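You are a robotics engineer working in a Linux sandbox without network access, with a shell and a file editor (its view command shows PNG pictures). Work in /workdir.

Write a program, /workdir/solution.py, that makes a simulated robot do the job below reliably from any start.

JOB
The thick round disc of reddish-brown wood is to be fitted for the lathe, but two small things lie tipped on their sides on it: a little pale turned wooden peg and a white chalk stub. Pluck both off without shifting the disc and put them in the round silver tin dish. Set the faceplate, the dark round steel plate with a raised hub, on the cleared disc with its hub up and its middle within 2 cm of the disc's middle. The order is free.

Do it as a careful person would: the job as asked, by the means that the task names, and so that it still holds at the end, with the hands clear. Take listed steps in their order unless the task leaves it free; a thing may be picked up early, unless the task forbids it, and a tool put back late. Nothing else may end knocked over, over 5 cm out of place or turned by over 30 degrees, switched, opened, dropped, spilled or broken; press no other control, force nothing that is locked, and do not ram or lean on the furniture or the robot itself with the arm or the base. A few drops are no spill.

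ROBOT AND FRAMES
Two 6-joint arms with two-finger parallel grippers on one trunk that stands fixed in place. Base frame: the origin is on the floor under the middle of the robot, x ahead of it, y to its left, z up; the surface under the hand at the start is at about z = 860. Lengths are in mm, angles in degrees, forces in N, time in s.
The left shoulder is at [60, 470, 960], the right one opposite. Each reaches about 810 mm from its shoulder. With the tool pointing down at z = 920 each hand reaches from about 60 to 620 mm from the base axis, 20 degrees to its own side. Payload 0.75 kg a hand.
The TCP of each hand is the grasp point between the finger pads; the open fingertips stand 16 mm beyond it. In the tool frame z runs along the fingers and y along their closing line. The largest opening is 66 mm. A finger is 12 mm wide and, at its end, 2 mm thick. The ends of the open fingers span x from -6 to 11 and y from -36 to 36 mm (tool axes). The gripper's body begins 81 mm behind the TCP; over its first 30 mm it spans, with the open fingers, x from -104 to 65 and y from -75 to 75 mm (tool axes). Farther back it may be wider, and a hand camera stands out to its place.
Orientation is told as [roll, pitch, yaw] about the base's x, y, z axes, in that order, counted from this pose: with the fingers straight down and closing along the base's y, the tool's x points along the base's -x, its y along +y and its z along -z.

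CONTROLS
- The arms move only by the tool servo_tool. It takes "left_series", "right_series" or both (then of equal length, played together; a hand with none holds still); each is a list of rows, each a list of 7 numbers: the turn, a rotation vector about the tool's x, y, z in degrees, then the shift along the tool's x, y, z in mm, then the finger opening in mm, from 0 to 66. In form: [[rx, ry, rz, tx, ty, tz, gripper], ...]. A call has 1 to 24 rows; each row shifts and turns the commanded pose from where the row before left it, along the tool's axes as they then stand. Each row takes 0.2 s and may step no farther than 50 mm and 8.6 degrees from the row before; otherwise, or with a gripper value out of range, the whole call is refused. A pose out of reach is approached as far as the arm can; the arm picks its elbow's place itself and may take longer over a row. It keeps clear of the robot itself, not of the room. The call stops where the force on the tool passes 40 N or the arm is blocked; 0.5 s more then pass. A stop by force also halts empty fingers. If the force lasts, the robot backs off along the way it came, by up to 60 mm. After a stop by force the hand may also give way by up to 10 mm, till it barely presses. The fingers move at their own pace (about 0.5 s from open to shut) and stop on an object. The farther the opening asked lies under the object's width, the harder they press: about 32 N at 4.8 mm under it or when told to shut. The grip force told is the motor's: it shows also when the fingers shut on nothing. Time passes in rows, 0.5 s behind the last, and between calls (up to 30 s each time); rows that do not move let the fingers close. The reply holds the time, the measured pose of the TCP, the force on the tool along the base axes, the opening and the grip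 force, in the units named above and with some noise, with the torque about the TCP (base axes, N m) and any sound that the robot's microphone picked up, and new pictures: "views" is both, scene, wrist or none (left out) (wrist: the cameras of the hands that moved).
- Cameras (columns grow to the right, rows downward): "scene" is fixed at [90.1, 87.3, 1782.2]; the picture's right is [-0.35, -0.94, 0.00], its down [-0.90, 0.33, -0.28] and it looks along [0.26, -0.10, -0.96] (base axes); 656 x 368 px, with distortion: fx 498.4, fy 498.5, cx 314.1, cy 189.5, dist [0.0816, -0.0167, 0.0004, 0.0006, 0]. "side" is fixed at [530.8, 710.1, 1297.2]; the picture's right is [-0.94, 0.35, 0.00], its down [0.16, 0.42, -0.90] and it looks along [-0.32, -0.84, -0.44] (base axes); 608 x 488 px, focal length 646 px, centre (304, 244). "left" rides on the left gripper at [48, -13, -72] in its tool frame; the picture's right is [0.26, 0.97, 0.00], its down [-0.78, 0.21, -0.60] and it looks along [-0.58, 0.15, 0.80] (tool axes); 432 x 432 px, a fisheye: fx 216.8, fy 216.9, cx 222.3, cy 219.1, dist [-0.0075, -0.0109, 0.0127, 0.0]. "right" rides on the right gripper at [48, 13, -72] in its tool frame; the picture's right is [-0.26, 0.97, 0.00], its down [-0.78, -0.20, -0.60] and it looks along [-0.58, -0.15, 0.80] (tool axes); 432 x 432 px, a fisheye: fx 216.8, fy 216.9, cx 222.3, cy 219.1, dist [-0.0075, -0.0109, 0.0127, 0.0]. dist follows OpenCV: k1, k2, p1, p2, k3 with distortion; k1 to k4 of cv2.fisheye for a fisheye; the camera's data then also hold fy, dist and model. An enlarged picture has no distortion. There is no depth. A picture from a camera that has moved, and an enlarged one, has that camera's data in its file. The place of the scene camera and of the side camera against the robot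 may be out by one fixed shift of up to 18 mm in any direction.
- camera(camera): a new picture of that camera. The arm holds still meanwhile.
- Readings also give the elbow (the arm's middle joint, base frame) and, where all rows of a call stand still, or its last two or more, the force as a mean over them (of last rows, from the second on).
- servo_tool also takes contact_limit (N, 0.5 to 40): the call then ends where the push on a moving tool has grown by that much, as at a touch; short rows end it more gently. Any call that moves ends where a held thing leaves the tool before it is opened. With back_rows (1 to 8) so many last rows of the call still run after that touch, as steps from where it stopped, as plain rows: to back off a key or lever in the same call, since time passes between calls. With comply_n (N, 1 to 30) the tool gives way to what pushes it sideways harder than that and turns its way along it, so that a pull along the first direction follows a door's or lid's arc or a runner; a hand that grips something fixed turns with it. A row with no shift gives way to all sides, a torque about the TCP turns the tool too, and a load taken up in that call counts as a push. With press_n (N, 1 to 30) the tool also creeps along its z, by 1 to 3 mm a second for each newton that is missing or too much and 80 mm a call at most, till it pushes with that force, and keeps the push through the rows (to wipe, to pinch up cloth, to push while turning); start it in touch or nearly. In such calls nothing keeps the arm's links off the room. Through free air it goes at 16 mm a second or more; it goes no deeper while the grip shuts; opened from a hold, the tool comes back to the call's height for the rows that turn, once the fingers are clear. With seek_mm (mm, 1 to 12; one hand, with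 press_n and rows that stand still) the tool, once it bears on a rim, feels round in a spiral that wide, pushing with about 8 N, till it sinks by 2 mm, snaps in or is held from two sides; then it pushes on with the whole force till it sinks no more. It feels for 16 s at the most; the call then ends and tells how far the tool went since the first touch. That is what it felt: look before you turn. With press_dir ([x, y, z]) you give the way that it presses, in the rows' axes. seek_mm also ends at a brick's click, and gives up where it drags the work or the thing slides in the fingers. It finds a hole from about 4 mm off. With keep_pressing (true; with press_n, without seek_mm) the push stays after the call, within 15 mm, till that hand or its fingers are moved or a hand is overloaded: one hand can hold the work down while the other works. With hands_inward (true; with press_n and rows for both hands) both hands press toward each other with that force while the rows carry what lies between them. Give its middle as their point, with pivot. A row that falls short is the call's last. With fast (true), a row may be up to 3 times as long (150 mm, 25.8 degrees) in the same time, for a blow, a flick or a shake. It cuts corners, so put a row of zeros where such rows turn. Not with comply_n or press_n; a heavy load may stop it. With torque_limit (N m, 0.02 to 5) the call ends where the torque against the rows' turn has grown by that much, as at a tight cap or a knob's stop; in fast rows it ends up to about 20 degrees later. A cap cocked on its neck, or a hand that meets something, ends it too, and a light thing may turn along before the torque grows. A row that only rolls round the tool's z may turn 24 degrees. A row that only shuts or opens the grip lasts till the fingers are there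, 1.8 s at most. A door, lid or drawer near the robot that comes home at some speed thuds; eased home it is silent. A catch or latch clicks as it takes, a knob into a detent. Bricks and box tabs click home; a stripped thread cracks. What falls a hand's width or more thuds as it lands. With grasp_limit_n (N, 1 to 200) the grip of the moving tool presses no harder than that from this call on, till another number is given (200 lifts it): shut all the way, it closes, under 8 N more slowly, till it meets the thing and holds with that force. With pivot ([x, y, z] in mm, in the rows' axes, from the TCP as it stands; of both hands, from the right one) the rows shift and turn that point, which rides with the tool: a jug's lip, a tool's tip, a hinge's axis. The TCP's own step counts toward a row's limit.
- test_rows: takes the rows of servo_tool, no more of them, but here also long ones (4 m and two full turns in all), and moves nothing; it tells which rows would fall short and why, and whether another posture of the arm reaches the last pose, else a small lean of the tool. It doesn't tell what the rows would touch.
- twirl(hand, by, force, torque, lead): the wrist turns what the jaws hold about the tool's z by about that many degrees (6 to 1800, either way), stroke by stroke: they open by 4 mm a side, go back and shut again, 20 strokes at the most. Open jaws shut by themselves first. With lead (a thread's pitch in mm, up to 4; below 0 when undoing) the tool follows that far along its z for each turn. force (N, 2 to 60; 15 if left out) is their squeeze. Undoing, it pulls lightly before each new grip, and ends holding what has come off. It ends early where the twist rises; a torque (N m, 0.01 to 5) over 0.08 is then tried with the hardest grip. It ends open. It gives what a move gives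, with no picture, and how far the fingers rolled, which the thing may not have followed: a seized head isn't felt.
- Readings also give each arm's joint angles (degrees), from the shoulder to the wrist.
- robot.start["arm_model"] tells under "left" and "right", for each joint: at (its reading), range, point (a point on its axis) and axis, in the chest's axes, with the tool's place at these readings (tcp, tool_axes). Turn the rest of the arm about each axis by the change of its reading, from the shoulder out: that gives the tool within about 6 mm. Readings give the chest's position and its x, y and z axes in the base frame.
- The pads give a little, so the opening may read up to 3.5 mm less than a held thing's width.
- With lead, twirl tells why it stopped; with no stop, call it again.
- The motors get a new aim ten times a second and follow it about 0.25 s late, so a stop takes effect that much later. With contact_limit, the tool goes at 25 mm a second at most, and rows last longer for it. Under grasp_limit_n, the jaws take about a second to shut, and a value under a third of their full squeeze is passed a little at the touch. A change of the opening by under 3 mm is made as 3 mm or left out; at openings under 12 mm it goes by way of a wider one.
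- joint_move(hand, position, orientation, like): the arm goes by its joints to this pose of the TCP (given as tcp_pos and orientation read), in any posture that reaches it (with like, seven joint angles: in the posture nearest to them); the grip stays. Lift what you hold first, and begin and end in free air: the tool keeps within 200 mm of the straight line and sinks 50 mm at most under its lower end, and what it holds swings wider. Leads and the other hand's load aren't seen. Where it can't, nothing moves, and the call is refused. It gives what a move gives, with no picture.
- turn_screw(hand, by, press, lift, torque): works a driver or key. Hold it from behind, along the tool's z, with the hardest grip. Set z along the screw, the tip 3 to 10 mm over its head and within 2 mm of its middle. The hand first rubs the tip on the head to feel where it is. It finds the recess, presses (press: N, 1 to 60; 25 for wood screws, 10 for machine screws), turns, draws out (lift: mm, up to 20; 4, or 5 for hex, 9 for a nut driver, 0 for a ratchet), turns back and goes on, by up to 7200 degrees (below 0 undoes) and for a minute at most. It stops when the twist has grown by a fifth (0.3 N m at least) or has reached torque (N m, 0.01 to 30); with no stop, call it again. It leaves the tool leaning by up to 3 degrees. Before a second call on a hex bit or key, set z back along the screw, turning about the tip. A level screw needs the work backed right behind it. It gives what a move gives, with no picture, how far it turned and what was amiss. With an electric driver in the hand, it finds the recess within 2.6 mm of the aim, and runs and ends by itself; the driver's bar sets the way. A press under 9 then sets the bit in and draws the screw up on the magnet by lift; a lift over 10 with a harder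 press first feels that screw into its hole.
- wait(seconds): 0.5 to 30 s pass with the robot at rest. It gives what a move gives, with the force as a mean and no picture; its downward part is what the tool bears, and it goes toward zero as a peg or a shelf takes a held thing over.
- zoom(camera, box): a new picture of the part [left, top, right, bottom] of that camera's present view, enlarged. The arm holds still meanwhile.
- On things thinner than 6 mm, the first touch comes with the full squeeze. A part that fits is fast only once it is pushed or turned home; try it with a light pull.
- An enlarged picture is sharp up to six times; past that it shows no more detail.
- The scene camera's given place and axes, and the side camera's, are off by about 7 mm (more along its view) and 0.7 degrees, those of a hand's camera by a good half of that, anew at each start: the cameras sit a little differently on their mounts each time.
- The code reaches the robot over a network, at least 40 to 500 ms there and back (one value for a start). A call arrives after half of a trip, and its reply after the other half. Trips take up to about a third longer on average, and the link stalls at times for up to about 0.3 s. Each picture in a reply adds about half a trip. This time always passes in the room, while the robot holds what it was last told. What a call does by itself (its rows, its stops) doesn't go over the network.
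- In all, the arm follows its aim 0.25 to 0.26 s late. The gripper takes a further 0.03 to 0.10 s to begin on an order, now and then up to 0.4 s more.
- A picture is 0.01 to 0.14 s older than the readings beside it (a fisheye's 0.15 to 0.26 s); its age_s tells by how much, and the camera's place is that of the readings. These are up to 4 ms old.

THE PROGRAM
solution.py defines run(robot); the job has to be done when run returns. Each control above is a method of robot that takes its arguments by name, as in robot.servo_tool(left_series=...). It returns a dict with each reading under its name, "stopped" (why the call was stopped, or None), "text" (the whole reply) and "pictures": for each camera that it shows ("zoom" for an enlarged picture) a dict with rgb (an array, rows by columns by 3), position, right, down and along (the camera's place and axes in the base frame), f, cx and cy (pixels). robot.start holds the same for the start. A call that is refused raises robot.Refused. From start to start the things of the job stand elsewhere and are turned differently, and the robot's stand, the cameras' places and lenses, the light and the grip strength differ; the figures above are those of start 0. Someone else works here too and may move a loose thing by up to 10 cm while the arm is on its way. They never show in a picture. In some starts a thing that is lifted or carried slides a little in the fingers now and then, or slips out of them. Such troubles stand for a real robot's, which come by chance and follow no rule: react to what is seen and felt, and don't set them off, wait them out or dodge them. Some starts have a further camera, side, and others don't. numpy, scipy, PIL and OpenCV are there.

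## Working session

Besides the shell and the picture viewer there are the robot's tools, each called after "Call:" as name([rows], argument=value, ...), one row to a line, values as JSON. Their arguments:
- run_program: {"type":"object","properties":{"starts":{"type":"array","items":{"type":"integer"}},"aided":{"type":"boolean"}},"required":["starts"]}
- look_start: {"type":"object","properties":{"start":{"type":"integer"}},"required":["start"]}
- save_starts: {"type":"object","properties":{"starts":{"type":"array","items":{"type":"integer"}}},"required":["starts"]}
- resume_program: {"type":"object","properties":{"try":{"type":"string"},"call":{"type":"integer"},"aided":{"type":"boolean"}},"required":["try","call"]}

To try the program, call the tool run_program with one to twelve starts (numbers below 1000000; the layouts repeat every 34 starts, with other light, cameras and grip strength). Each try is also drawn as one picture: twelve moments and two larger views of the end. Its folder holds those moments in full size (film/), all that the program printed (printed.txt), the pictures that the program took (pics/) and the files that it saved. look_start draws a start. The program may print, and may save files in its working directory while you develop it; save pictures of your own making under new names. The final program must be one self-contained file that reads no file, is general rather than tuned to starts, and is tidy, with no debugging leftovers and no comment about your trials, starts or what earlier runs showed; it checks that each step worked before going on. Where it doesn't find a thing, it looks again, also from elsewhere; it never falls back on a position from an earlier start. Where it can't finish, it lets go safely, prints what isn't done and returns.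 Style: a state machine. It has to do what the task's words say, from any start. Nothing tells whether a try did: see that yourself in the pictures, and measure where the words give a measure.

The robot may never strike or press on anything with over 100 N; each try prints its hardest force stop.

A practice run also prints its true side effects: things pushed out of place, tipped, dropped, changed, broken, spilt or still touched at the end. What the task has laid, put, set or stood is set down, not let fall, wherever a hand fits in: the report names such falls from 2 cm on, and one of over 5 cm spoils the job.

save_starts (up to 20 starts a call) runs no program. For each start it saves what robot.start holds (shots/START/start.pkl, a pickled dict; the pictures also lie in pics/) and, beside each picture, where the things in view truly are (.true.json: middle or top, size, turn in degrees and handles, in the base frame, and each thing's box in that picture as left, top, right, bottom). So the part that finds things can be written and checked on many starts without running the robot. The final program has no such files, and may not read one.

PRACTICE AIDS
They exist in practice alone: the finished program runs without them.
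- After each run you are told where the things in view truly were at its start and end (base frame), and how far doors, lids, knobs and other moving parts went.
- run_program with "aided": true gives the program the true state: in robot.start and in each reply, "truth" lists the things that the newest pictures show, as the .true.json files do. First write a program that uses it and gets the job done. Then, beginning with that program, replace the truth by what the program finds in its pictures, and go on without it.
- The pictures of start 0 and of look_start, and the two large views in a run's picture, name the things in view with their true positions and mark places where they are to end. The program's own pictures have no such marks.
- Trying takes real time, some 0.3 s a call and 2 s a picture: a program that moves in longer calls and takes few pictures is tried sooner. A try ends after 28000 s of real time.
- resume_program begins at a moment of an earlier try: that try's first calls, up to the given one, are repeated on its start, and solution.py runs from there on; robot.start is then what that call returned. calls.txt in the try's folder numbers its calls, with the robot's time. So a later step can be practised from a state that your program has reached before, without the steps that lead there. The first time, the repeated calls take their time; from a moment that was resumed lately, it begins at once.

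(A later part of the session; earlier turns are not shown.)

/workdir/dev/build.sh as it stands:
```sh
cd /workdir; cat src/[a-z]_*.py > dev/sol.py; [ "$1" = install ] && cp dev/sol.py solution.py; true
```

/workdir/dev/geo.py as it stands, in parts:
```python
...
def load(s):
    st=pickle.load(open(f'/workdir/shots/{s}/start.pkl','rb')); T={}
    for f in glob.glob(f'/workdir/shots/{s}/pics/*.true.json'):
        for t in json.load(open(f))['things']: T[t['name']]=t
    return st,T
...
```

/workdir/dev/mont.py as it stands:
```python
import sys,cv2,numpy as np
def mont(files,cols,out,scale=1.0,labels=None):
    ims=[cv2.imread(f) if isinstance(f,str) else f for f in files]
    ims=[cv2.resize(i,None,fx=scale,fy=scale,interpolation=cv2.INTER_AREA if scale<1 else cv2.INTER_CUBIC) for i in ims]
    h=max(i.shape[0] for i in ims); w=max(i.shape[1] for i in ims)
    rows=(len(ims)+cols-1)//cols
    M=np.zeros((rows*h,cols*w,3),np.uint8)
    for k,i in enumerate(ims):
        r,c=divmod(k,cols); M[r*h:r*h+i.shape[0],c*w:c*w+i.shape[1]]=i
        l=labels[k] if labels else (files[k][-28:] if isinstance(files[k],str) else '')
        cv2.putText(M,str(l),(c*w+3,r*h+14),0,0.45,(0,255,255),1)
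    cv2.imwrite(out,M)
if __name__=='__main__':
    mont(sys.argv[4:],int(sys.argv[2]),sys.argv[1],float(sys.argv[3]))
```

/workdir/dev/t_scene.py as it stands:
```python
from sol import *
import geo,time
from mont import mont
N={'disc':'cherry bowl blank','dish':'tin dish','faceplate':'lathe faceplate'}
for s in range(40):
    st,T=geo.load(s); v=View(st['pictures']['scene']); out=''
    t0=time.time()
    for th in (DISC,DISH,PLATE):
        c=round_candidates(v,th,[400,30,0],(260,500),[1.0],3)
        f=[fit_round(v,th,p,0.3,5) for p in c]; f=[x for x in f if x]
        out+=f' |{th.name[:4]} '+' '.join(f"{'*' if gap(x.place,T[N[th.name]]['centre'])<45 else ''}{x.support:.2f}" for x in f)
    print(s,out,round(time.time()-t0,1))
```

View /workdir/dev/m.png

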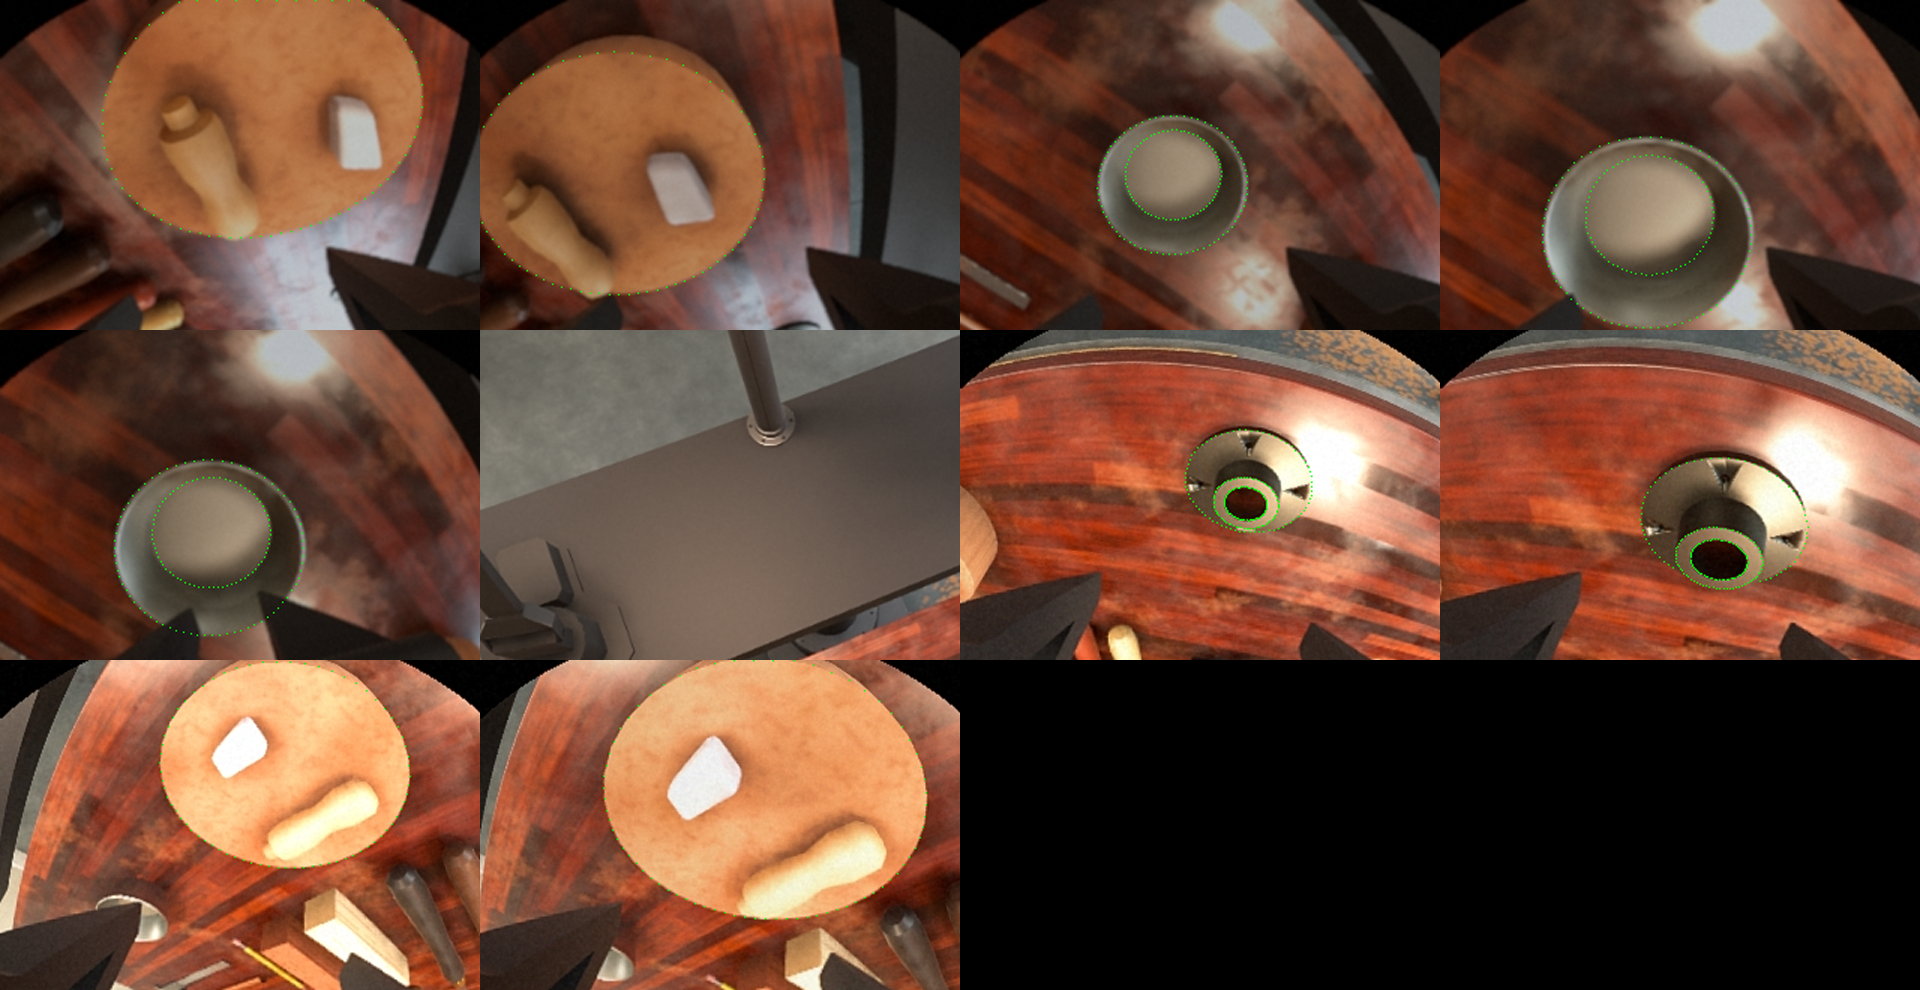

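```bash
cd /workdir
cd dev; python3 - <<'E'
import pickle,glob,numpy as np
np.set_printoptions(suppress=True,linewidth=200,formatter={'float':lambda x:f'{x:5.2f}'})
for s in (3,32):
    L=pickle.load(open(glob.glob(f'../runs/007_start{s}/**/log.pkl',recursive=True)[0],'rb'))['log']
    for l in L[1:12]+L[16:20]:
        print(s,l['it'],'d',np.clip(l['qt']-l['q0'],-9,9),'e',l['q']-l['qc'],'err',l['q']-l['qt'],np.round(l['pm']-l['p']).astype(int))
E
```

```text
3 0 d [ 9.00  9.00 -9.00  9.00 -9.00 -9.00] e [-0.12 -0.76  0.58 -0.29  0.10  0.53] err [ 0.08 -0.06 -0.12 -0.04  0.35  1.15] [-2  0  0]
3 1 d [-0.08  0.06  0.12  0.04 -0.34 -1.15] e [-0.24 -0.01 -0.55  0.17  0.64  0.22] err [ 0.28  0.24 -0.52  0.26  0.04  0.15] [-2  3  1]
3 0 d [ 0.88  3.00  4.63  0.52 -7.22 -2.31] e [-0.03 -1.14  0.47  0.11  0.04 -0.03] err [ 0.12 -0.40  0.57  0.38 -0.58 -0.19] [-1  1  1]
3 1 d [-0.12  0.40 -0.57 -0.39  0.58  0.19] e [-0.26 -0.78  0.90  0.54 -0.32 -0.44] err [ 0.32  0.20  0.27  0.29 -0.28 -0.19] [-3  3 -4]
3 0 d [ 7.02 -4.45  4.32 -9.00  3.65  9.00] e [-0.30  1.51  0.32  0.47 -0.67 -0.50] err [-0.22  0.65  0.08  0.04 -0.45 -0.13] [ 2  0 -6]
3 1 d [ 0.22 -0.65 -0.09 -0.05  0.45  0.13] e [-0.23  1.60  0.77  0.12 -0.24 -0.14] err [-0.02  0.35  0.09 -0.15  0.25  0.27] [ 0 -1 -5]
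3 0 d [-1.76 -7.48  5.67  0.76  1.57 -1.71] e [ 0.03  1.44 -0.08  0.19 -0.41 -0.14] err [ 0.66 -0.02 -0.37  0.24 -0.07 -0.19] [-6  4  3]
3 0 d [-9.00 -9.00  9.00 -9.00  9.00  9.00] e [-0.13  0.05  1.49  0.77 -1.24 -0.60] err [ 0.10 -1.40  1.42  0.32 -0.86 -0.16] [-4  0  2]
3 1 d [-0.10  1.40 -1.42 -0.32  0.86  0.16] e [-0.08 -1.56  1.82  0.56 -0.86 -0.40] err [ 0.10 -0.70  1.02 -0.08  0.04  0.14] [-4 -3  0]
3 0 d [-0.10  3.38  7.95  0.08 -9.00 -0.14] e [-0.30 -1.15 -0.03  0.67  0.36 -0.39] err [-0.10  0.12 -0.95  0.32  0.09 -0.16] [3 4 4]
3 1 d [ 0.10 -0.12  0.95 -0.32 -0.09  0.16] e [-0.31  0.56 -0.19  0.92  0.06 -0.72] err [-0.10  0.12 -0.55  0.32 -0.01 -0.26] [2 2 1]
3 0 d [ 9.00  9.00  7.48 -7.41 -9.00  9.00] e [-0.18 -0.75 -0.15  0.86  0.62 -0.40] err [ 0.02 -0.05  0.12  0.61  0.31 -0.15] [-2 -1 -1]
3 1 d [-0.02  0.05 -0.12 -0.61 -0.31  0.15] e [-0.08  0.19  0.64  0.72  0.21 -0.38] err [ 0.02  0.05  0.02  0.11 -0.29 -0.05] [ 1 -1  0]
3 0 d [-0.57  6.81  5.01 -1.49 -9.00  1.63] e [ 0.23 -0.74 -0.31  0.47  0.39  0.03] err [ 0.27 -0.01 -0.11 -0.21  0.07  0.37] [ 0 -1  1]
3 1 d [-0.27  0.01  0.11  0.20 -0.07 -0.36] e [ 0.29  0.55 -0.25  0.25  0.17 -0.02] err [ 0.17  0.09 -0.11  0.50 -0.03  0.06] [ 0 -2  0]
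32 0 d [ 9.00  9.00 -9.00  9.00 -9.00 -9.00] e [-0.24 -0.92  0.98 -0.34 -0.11  0.10] err [-0.04 -0.22  0.28 -0.09  0.14  0.71] [-1 -1  0]
32 1 d [ 0.04  0.22 -0.27  0.09 -0.14 -0.71] e [-0.37 -0.35 -0.06 -0.28  0.72  0.23] err [-0.04  0.48 -0.93 -0.09  0.14  0.41] [2 2 1]
32 0 d [ 1.28  2.57  6.50  1.20 -8.58 -2.78] e [-0.31 -0.91 -0.45 -0.31  0.78  0.05] err [-0.08 -0.37 -0.20 -0.00  0.18 -0.02] [0 0 5]
32 1 d [ 0.08  0.37  0.20  0.00 -0.18  0.02] e [-0.31 -0.64 -0.37 -0.04  0.50 -0.13] err [ 0.02  0.13 -0.00 -0.00 -0.22 -0.02] [ 0  1 -1]
32 0 d [ 8.66 -4.96  5.03 -9.00  2.57  9.00] e [-0.23  1.52 -0.30  0.20 -0.24 -0.05] err [ 0.04  0.66  0.07 -0.05 -0.07  0.20] [ 0  0 -6]
32 1 d [-0.04 -0.66 -0.07  0.05  0.07 -0.20] e [-0.17  1.61  0.20 -0.19  0.12  0.06] err [ 0.24  0.36  0.07 -0.05  0.13  0.00] [-2  1 -4]
32 0 d [-2.57 -6.04  1.12  0.21  4.79 -1.27] e [ 0.37  1.41 -0.05 -0.42 -0.60  0.53] err [ 0.87 -0.06  0.28 -0.11 -0.39  0.47] [-6  4  0]
32 0 d [-9.00 -8.98  9.00 -9.00  9.00  9.00] e [ 0.02  0.81 -0.16  0.34 -0.35 -0.28] err [ 0.00 -0.62 -0.00  0.12  0.10 -0.15] [-2  0  3]
32 1 d [-0.00  0.62  0.00 -0.12 -0.10  0.15] e [-0.21 -0.71  0.07  0.35  0.11 -0.37] err [-0.10 -0.02 -0.00  0.12 -0.30 -0.15] [1 0 1]
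32 0 d [ 0.10  3.20  8.84 -0.12 -9.00  0.16] e [-0.23 -1.00  0.00  0.13 -0.11 -0.19] err [-0.10 -0.30  0.16  0.12 -0.69 -0.16] [1 0 1]
32 1 d [ 0.10  0.30 -0.16 -0.12  0.69  0.16] e [-0.30 -0.58  0.57  0.46 -0.27 -0.37] err [-0.10  0.30  0.26  0.22  0.11 -0.06] [-2 -1 -3]
32 0 d [ 9.00  6.18  9.00 -9.00 -9.00  9.00] e [-0.82 -1.28  0.74  0.74  0.03 -0.75] err [-0.62 -0.58  0.04  0.49 -0.57 -0.50] [1 1 3]
32 1 d [ 0.62  0.58 -0.04 -0.49  0.57  0.50] e [-0.20 -1.04  0.14  0.04 -0.42  0.05] err [ 0.38  0.02 -0.06 -0.51 -0.17  0.60] [ 0 -2  1]
32 0 d [-2.96  6.11  6.59 -2.93 -9.00  3.68] e [ 0.21 -1.16 -0.09  0.27  0.10 -0.07] err [ 0.86 -0.11  0.61  0.03 -0.16  0.12] [-6 -1 -3]
32 1 d [-0.86  0.11 -0.61 -0.03  0.16 -0.12] e [ 0.13 -0.78  0.83 -0.01 -0.41 -0.00] err [ 0.26 -0.01  0.11 -0.07 -0.06  0.62] [-1 -1  0]
```

```bash
cd /workdir; ls; ls dev src runs; wc -l src/*.py dev/*.py
```

```text
dev
pics
runs
shots
solution.py
src
start0
dev:
build.sh
fing.py
fing2.py
geo.py
kin.py
m.png
mont.py
mounts.pkl
sol.py
t_hand.py
t_scene.py
table.py

runs:
003_start0
004_start0
005_start0
006_start0
006_start1
006_start2
007_start25
007_start3
007_start32
007_start6

src:
a_base.py
b_view.py
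c_round.py
   56 src/a_base.py
  145 src/b_view.py
  129 src/c_round.py
   56 dev/fing.py
   63 dev/fing2.py
   52 dev/geo.py
   74 dev/kin.py
   14 dev/mont.py
  330 dev/sol.py
   36 dev/t_hand.py
   12 dev/t_scene.py
   11 dev/table.py
  978 total
```

```bash
cd /workdir; cat src/a_base.py src/b_view.py
```

```text
"""Clear the bowl blank (peg and chalk into the tin dish) and set the faceplate on it.

The scene camera tells roughly where things are. The hand cameras then measure each
thing against the fingers, since the arms' own readings are several degrees off.
Lengths are in mm and angles in degrees unless a name says otherwise.
"""
import cv2
import numpy as np
from scipy.ndimage import map_coordinates
from scipy.optimize import least_squares
from scipy.spatial.transform import Rotation

UP = np.array([0.0, 0.0, 1.0])
TOOL_DOWN = np.diag([-1.0, 1.0, -1.0])
BENCH_Z = 860.0


# ---------------------------------------------------------------- geometry

def turn(vector):
    """Rotation matrix of a rotation vector."""
    return Rotation.from_rotvec(vector, degrees=True).as_matrix()


def turn_vector(matrix):
    return Rotation.from_matrix(matrix).as_rotvec(degrees=True)


def unit(vector):
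    return vector / np.linalg.norm(vector, axis=-1, keepdims=True)


def heading(azimuth):
    """Level unit vector(s) at an azimuth."""
    a = np.radians(azimuth)
    return np.stack([np.cos(a), np.sin(a), np.zeros_like(a)], -1)


def azimuth_of(vector):
    return float(np.degrees(np.arctan2(vector[1], vector[0])))


def wrap(angle, period=360.0):
    return (angle + period / 2) % period - period / 2


def gap(a, b):
    """Level distance between two points."""
    return float(np.hypot(a[0] - b[0], a[1] - b[1]))


def softened(residuals):
    """Residuals whose squares grow only logarithmically, so that outliers weigh little."""
    return np.sign(residuals) * np.sqrt(np.log1p(residuals ** 2))


# ---------------------------------------------------------------- pictures

class View:
    """A picture with its camera's lens and place."""

    def __init__(self, picture):
        self.rgb = np.asarray(picture["rgb"], np.float32)
        self.position = np.array(picture["position"], float)
        axes = np.array([picture["right"], picture["down"], picture["along"]], float).T
        self.axes = Rotation.from_matrix(axes).as_matrix()
        self.focal = np.array([picture["f"], picture.get("fy", picture["f"])], float)
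        self.centre = np.array([picture["cx"], picture["cy"]], float)
        self.model = picture.get("model")
        self.dist = np.array(picture.get("dist", [0.0] * 5), float)
        self.usable = np.zeros(self.rgb.shape[:2], np.uint8)
        self.usable[2:-2, 2:-2] = 1
        if self.model == "fisheye":
            rows, columns = np.indices(self.usable.shape)
            reach = np.hypot(columns - self.centre[0], rows - self.centre[1])
            self.usable[reach > 1.07 * self.focal[0]] = 0

    def project(self, points):
        local = (points - self.position) @ self.axes
        k = self.dist
        if self.model == "fisheye":
            r = np.hypot(local[..., 0], local[..., 1]) + 1e-9
            t = np.minimum(np.arctan2(r, local[..., 2]), 1.5)
            bent = t * (1 + k[0] * t ** 2 + k[1] * t ** 4 + k[2] * t ** 6 + k[3] * t ** 8)
            flat = local[..., :2] * (bent / r)[..., None]
        else:
            flat = np.clip(local[..., :2] / np.maximum(local[..., 2:], 1e-3), -1.4, 1.4)
            x, y = flat[..., 0], flat[..., 1]
            r2 = x * x + y * y
            gain = 1 + k[0] * r2 + k[1] * r2 ** 2 + k[4] * r2 ** 3
            flat = np.stack([x * gain + 2 * k[2] * x * y + k[3] * (r2 + 2 * x * x),
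                             y * gain + 2 * k[3] * x * y + k[2] * (r2 + 2 * y * y)], -1)
        return flat * self.focal + self.centre

    def colours(self, pixels, image=None):
        """Colours at pixel places of any shape, and whether each may be used."""
        image = self.rgb if image is None else image
        at = [pixels[..., 1], pixels[..., 0]]
        values = np.stack([map_coordinates(image[..., c], at, order=1) for c in range(3)], -1)
        return values, map_coordinates(self.usable, at, order=0) > 0

    def from_above(self, middle, half, step, frame=np.eye(3)):
        """The plane through a point as seen from above: its points, colours and usable part."""
        xs, ys = (np.arange(-h, h + step / 2, step) for h in np.broadcast_to(half, 2))
        points = middle + xs[:, None, None] * frame[:, 0] + ys[None, :, None] * frame[:, 1]
        pixels = self.project(points).astype(np.float32)
        image = cv2.remap(self.rgb, pixels, None, cv2.INTER_LINEAR)
        return points, image, cv2.remap(self.usable, pixels, None, cv2.INTER_NEAREST) > 0

    def hide(self, points, margin=3):
        """Marks the outline of a convex body as not to be used."""
        hull = cv2.convexHull(np.round(self.project(points)).astype(np.int32))
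        cv2.fillConvexPoly(self.usable, hull, 0)
        cv2.polylines(self.usable, [hull], True, 0, 2 * margin)


def redness(rgb):
    return np.log((rgb[..., 0] + 8) / (rgb[..., 1] + 8))


def yellowness(rgb):
    return np.log((rgb[..., 1] + 8) / (rgb[..., 2] + 8))


def lightness(rgb):
    return np.log(rgb.mean(-1) + 20)


def tones(rgb):
    """Three channels in which edges are measured, little swayed by exposure."""
    return np.stack([lightness(rgb), 1.3 * redness(rgb), 0.7 * yellowness(rgb)], -1)


def normals_of(view, points, tangents):
    """Pixels of points on an outline, and the outline's normals there."""
    pixels = view.project(points)
    along = unit(view.project(points + 0.1 * tangents) - pixels + 1e-9)
    return pixels, np.stack([along[..., 1], -along[..., 0]], -1)


# ---------------------------------------------------------------- the fingers in the picture

TIP_Z, TIP_BACK, TIP_FRONT = 16.3, -1.5, 8.9
PAD_MIDDLE = (TIP_BACK + TIP_FRONT) / 2


def finger_corners(opening, side, length):
    """A finger's tip corners and its edges' points some way up, in the tool frame."""
    back = np.array([TIP_BACK, side * opening / 2, TIP_Z])
    front = np.array([TIP_FRONT, side * opening / 2, TIP_Z])
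    back_up = back + length * np.array([-0.344, side * 0.09, -1.0])
    front_up = front + length * np.array([0.225, side * 0.36, -1.0])
    return back_up, back, front, front_up


def finger_body(opening, side, length):
    """Corners of a wedge that holds a finger's end, in the tool frame."""
    back_up, back, front, front_up = finger_corners(opening, side, length)
    swapped = [[back_up[0], front_up[1], back_up[2]], [front_up[0], back_up[1], front_up[2]]]
    return np.vstack([back_up, back, front, front_up, swapped])


def measure_mount(view, tool_place, tool_axes, opening):
    """How far the camera sits from its given place, told by the edges of the open fingers."""
    points, tangents = [], []
    for side in (-1, 1):
        back_up, back, front, _ = finger_corners(opening, side, 50)
        front_up = finger_corners(opening, side, 35)[3]
        for start, end, shares in ((back_up, back, np.linspace(0.06, 0.94, 20)),
                                   (back, front, np.linspace(0.25, 0.75, 5)),
                                   (front, front_up, np.linspace(0.06, 0.94, 18))):
            points.append(start + shares[:, None] * (end - start))
            tangents.append(np.tile(side * unit(end - start), (len(shares), 1)))
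    points = tool_place + np.vstack(points) @ tool_axes.T
    normals = normals_of(view, points, np.vstack(tangents) @ tool_axes.T)[1]
    red, blue = view.rgb[..., 0], view.rgb[..., 2]
    not_finger = cv2.GaussianBlur(red + 10 + np.maximum(red - blue, 0), (0, 0), 0.7)

    def sample(pixels):
        return map_coordinates(not_finger, [pixels[..., 1], pixels[..., 0]], order=1) + 1e-3

    def pixels_at(shift):
        return view.project(points - (shift @ tool_axes.T)[..., None, :])

    grid = np.stack(np.meshgrid(*[np.arange(-9.0, 9.1)] * 3), -1).reshape(-1, 3)
    pixels = pixels_at(grid)
    contrast = np.log(sample(pixels + 2 * normals) / sample(pixels - 2 * normals))
    shift = grid[np.clip(contrast, -0.3, 0.5).mean(1).argmax()]
    for width in (4, 3):
        steps = np.arange(-width, width + 0.1, 0.25)
        pixels = pixels_at(shift)
        profile = sample(pixels[:, None] + steps[:, None] * normals[:, None])
        edges = pixels + steps[(profile[:, 6:] - profile[:, :-6]).argmax(1) + 3, None] * normals

        def misses(s):
            return ((pixels_at(s) - edges) * normals).sum(1)

        shift = least_squares(lambda s: np.r_[softened(misses(s) / 0.6), s / 4], shift).x
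    return shift, float(np.mean(np.abs(misses(shift)) < 0.7))
```

```bash
cd /workdir; cat src/c_round.py; cat dev/kin.py
```

```text
# ---------------------------------------------------------------- round things

class Round:
    """A round thing: rings (radius, height over the bench), the first being its main outline."""

    def __init__(self, name, rings, solid, is_own_colour):
        self.name = name
        self.radius, self.height = rings[0]
        self.is_own_colour = is_own_colour
        around = heading(np.arange(0, 360, 5.0))
        self.outward = np.tile(around, (len(rings), 1))
        self.points = np.vstack([r * around + (h - self.height) * UP for r, h in rings])
        self.ring = np.repeat(np.arange(len(rings)), len(around))
        self.solid = solid

    def visible(self, eye):
        """Which ring points the thing itself does not hide from an eye in its own frame."""
        lengths = np.arange(2.0, 60.0, 1.5)[:, None, None]
        sight = self.points + lengths * unit(eye - self.points)
        inside = self.solid(np.hypot(sight[..., 0], sight[..., 1]), sight[..., 2] + self.height)
        return ~inside.any(0)


def is_wood(rgb):
    return (redness(rgb) < 0.75) & (yellowness(rgb) > 0.18)


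def is_metal(rgb):
    return redness(rgb) < 0.25


DISC = Round("disc", [(75.0, 50.0), (74.0, 0.0)],
             lambda r, h: (r < 77) & (h < 49.9), is_wood)
DISH = Round("dish", [(45.0, 36.0), (33.0, 3.0)],
             lambda r, h: (h > 30) & (h < 35.9) & (r > 41.5), is_metal)
PLATE = Round("faceplate", [(40.0, 7.5), (19.0, 28.0), (12.5, 28.0)],
              lambda r, h: (r < 22) & (h < 27.9), is_metal)


class Sighting:
    """A round thing as one picture shows it: the middle of its main ring, and its up axis."""

    def __init__(self, place, tilt, support=0.0, seen=0.0):
        self.place, self.tilt, self.support, self.seen = place, tilt, support, seen
        self.frame = turn([tilt[0], tilt[1], 0.0])


def round_candidates(view, thing, middle, half, scales, count):
    """The likeliest middles of a round thing in a window, from its outline and colour."""
    step = 2.0
    level = np.array([middle[0], middle[1], BENCH_Z + thing.height])
    margin = 1.2 * thing.radius
    points, image, usable = view.from_above(level, np.add(half, margin), step)
    usable = cv2.erode(usable.astype(np.uint8), np.ones((5, 5), np.uint8))
    channels = cv2.GaussianBlur(tones(image), (0, 0), 0.8)
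    dx = cv2.Sobel(channels, cv2.CV_32F, 0, 1) / 8
    dy = cv2.Sobel(channels, cv2.CV_32F, 1, 0) / 8
    xx, xy, yy = (dx * dx).sum(-1), (dx * dy).sum(-1), (dy * dy).sum(-1)
    directions = heading(np.arange(0, 360, 7.5))
    edges = []
    for c, s, _ in directions:
        across = np.sqrt(np.abs(c * c * xx + 2 * c * s * xy + s * s * yy))
        along = np.sqrt(np.abs(s * s * xx - 2 * c * s * xy + c * c * yy))
        edge = np.clip((across - 1.5 * along) / 0.07, 0, 1)
        edges.append(np.where(usable, cv2.GaussianBlur(edge, (0, 0), 0.7), 0.3))
    own = np.where(usable, thing.is_own_colour(image), 0.6).astype(np.float32)
    size = int(thing.radius / step) * 2 - 3
    kernel = cv2.getStructuringElement(cv2.MORPH_ELLIPSE, (size, size)).astype(np.float32)
    colour = cv2.filter2D(own, -1, kernel / kernel.sum())
    border = int(np.ceil(margin / step))
    rows, columns = (n - 2 * border for n in own.shape)
    inner = np.s_[border:border + rows, border:border + columns]
    scores = np.zeros((len(scales), rows, columns), np.float32)
    for score, scale in zip(scores, scales):
        offsets = np.round(directions[:, :2] * thing.radius * scale / step).astype(int) + border
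        for edge, (i, j) in zip(edges, offsets):
            score += edge[i:i + rows, j:j + columns] / len(edges)
        score *= colour[inner]
    found = []
    for _ in range(count):
        k, i, j = np.unravel_index(scores.argmax(), scores.shape)
        if scores[k, i, j] < 0.22:
            break
        found.append(view.position + (points[inner][i, j] - view.position) / scales[k])
        scores[:, max(i - 8, 0):i + 9, max(j - 8, 0):j + 9] = 0
    return found


def fit_round(view, thing, place, tilt_spread, height_spread):
    """Draws a round thing's rings onto the picture's edges, from a rough place on."""
    smooth = cv2.GaussianBlur(view.rgb, (0, 0), 0.6)
    state = np.r_[place, 0.0, 0.0]

    def posed(x):
        return x[:3] + thing.points @ turn([x[3], x[4], 0.0]).T

    for width, rings in ((5.0, 1), (3.0, 1), (3.0, 3), (2.0, 3), (1.5, 3)):
        frame = turn([state[3], state[4], 0.0])
        points = posed(state)
        pixels, normals = normals_of(view, points, np.cross(UP, thing.outward) @ frame.T)
        pixels_per_mm = view.focal[0] / np.linalg.norm(state[:3] - view.position)
        reach = max(width * pixels_per_mm, 2.0) + 1.0
        steps = np.arange(-reach, reach + 0.1, 0.25)
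        rgb, usable = view.colours(pixels[:, None] + steps[:, None] * normals[:, None], smooth)
        profile = np.sqrt(rgb / (rgb.mean((1, 2), keepdims=True) + 10))
        strength = np.linalg.norm(profile[:, 8:] - profile[:, :-8], axis=-1)
        best = (strength * (1 - 0.3 * (steps[4:-4] / reach) ** 2)).argmax(1)
        edges = pixels + steps[best + 4, None] * normals
        expected = thing.visible((view.position - state[:3]) @ frame) & usable.all(1)
        sharp = (strength.max(1) > 0.07) & (best > 0) & (best < strength.shape[1] - 1)
        used = expected & sharp & (thing.ring < rings)
        if used.sum() < 15:
            return None

        def misses(x):
            return ((view.project(posed(x)) - edges) * normals).sum(1)

        def cost(x):
            prior = [x[3] / tilt_spread, x[4] / tilt_spread,
                     (x[2] - BENCH_Z - thing.height) / height_spread]
            return np.r_[0.7 * softened(misses(x)[used] / (0.3 * reach)), prior]

        state = least_squares(cost, state, max_nfev=25).x
    agrees = used & (np.abs(misses(state)) < max(0.8, 0.6 * pixels_per_mm))
    main = thing.ring == 0
    return Sighting(state[:3], state[3:], agrees.sum() / expected.sum(),
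                    (agrees & main).sum() / main.sum())


import numpy as np, pickle
from scipy.spatial.transform import Rotation as Rot
R0=np.diag([-1.,1,-1])
def rot(o): return Rot.from_euler('xyz',o,degrees=True).as_matrix()@R0
def rv(v): return Rot.from_rotvec(v).as_matrix()
def ori(yaw,lean,az):
    a=np.radians(az)
    return rv(np.radians(lean)*np.array([np.sin(a),-np.cos(a),0]))@rot([0,0,yaw])
class Kin:
    def __init__(s,st,h):
        m=st['arm_model'][h]; k=[0,1,3,4,5,6]; s.k=k
        c=np.array(st['chest position'])
        s.at=np.array(m['at'])[k]; s.pt=np.array(m['point'])[k]+c; s.ax=np.array(m['axis'])[k]; s.rng=np.array(m['range'])[k]
        s.tcp=np.array(m['tcp'])+c; s.R=np.array(m['tool_axes']).T
    def fk(s,q,jac=False):
        R=np.eye(3); t=np.zeros(3); A=[];P=[]
        for i in range(6):
            A.append(R@s.ax[i]); P.append(R@s.pt[i]+t)
            Ri=rv(s.ax[i]*np.radians(q[i]-s.at[i])); t=t+R@(s.pt[i]-Ri@s.pt[i]); R=R@Ri
        p=R@s.tcp+t
        if jac:
            A=np.array(A); return p,R@s.R,np.vstack([np.cross(A,p-np.array(P)).T,A.T*200])*np.pi/180
        return p,R@s.R
    def ik(s,p,R,q):
        q=np.array(q,float)
        for _ in range(60):
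            p0,Ra,J=s.fk(q,True); e=np.r_[p-p0,200*Rot.from_matrix(R@Ra.T).as_rotvec()]
            if np.linalg.norm(e)<.01: break
            d=np.linalg.solve(J.T@J+1e-2*np.eye(6),J.T@e); q+=d*min(1,15/np.abs(d).max())
        return q,np.linalg.norm(e)
def rows_to(p0,Ra,p1,Rb,g,step=30,turn=8):
    v=Rot.from_matrix(Ra.T@Rb).as_rotvec()
    n=int(max(1,np.ceil(np.linalg.norm(p1-p0)/step),np.ceil(np.degrees(np.linalg.norm(v))/turn)))
    rows=[];R=Ra
    for i in range(n):
        t=R.T@(p1-p0)/n
        rows.append([*np.degrees(v/n),*t,g]); R=R@rv(v/n)
    return [[float(x) for x in r] for r in rows]
class Arm:
    def __init__(s,robot,h):
        s.robot=robot;s.h=h;s.K=Kin(robot.start,h);s.r=robot.start
        s.p=np.array(s.r[h+'_tcp_pos']);s.R=rot(s.r[h+'_orientation']);s.log=[];s.pics=[]
        s.lag={1:np.array([-.2,-.7,-.7,-.25,-.25,-.25]),-1:np.array([.2,1.8,.7,.25,.6,.25])}
    def q(s): return np.array(s.r[s.h+'_joint angles'])[s.K.k]
    def pose(s): return np.array(s.r[s.h+'_tcp_pos']),rot(s.r[s.h+'_orientation'])
    def raw(s,p,R,g,step=30,still=0,**kw):
        rows=rows_to(s.p,s.R,p,R,g,step)+[[0,0,0,0,0,0,g]]*still
        while rows:
            s.r=s.robot.servo_tool(**{s.h+'_series':rows[:24]},**({'views':'none'}|kw)); rows=rows[24:]
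            if s.r['stopped']: print('STOP',s.r['stopped'])
        s.p,s.R=p,R
    def go(s,p,R,g=66,n=1,**kw):
        p=np.array(p,float)
        for it in range(n):
            q0=s.q(); qt,e=s.K.ik(p,R,q0); d=qt-q0
            pm,Rm=s.pose()
            far=np.linalg.norm(pm-p)>60
            if far:
                v=Rot.from_matrix(R@Rm.T).as_rotvec()
                d=(qt-s.K.ik(p+(pm-p)*.15,rv(-v*.15)@R,qt)[0])
            w=np.clip(d/.15,-1,1)
            lag=(s.lag[1]*(1+w)+s.lag[-1]*(1-w))/2
            qc=qt-lag
            s.raw(*s.K.fk(qc),g,**kw)
            q=s.q(); err=q-qt
            for j in range(6):
                if abs(w[j])==1: s.lag[int(w[j])][j]+=0.6*err[j]
            pm,Rm=s.pose()
            s.log.append(dict(p=p,R=R,qc=qc,qt=qt,q=q,q0=q0,pm=pm,Rm=Rm,ikerr=e,it=it,F=s.r[s.h+'_wrist_force']))
    def look(s,tag,cam=None):
        r=s.robot.camera(camera=cam or s.h)
        s.pics.append(dict(tag=tag,h=s.h,pic=r['pictures'][cam or s.h],truth=r.get('truth'),q=s.q(),pose=s.pose(),r=s.r['text'],width=s.r[s.h+'_gripper_width'],keys=list(r)))
        return r
def lean(az,t): return ori(az,t,az)
```

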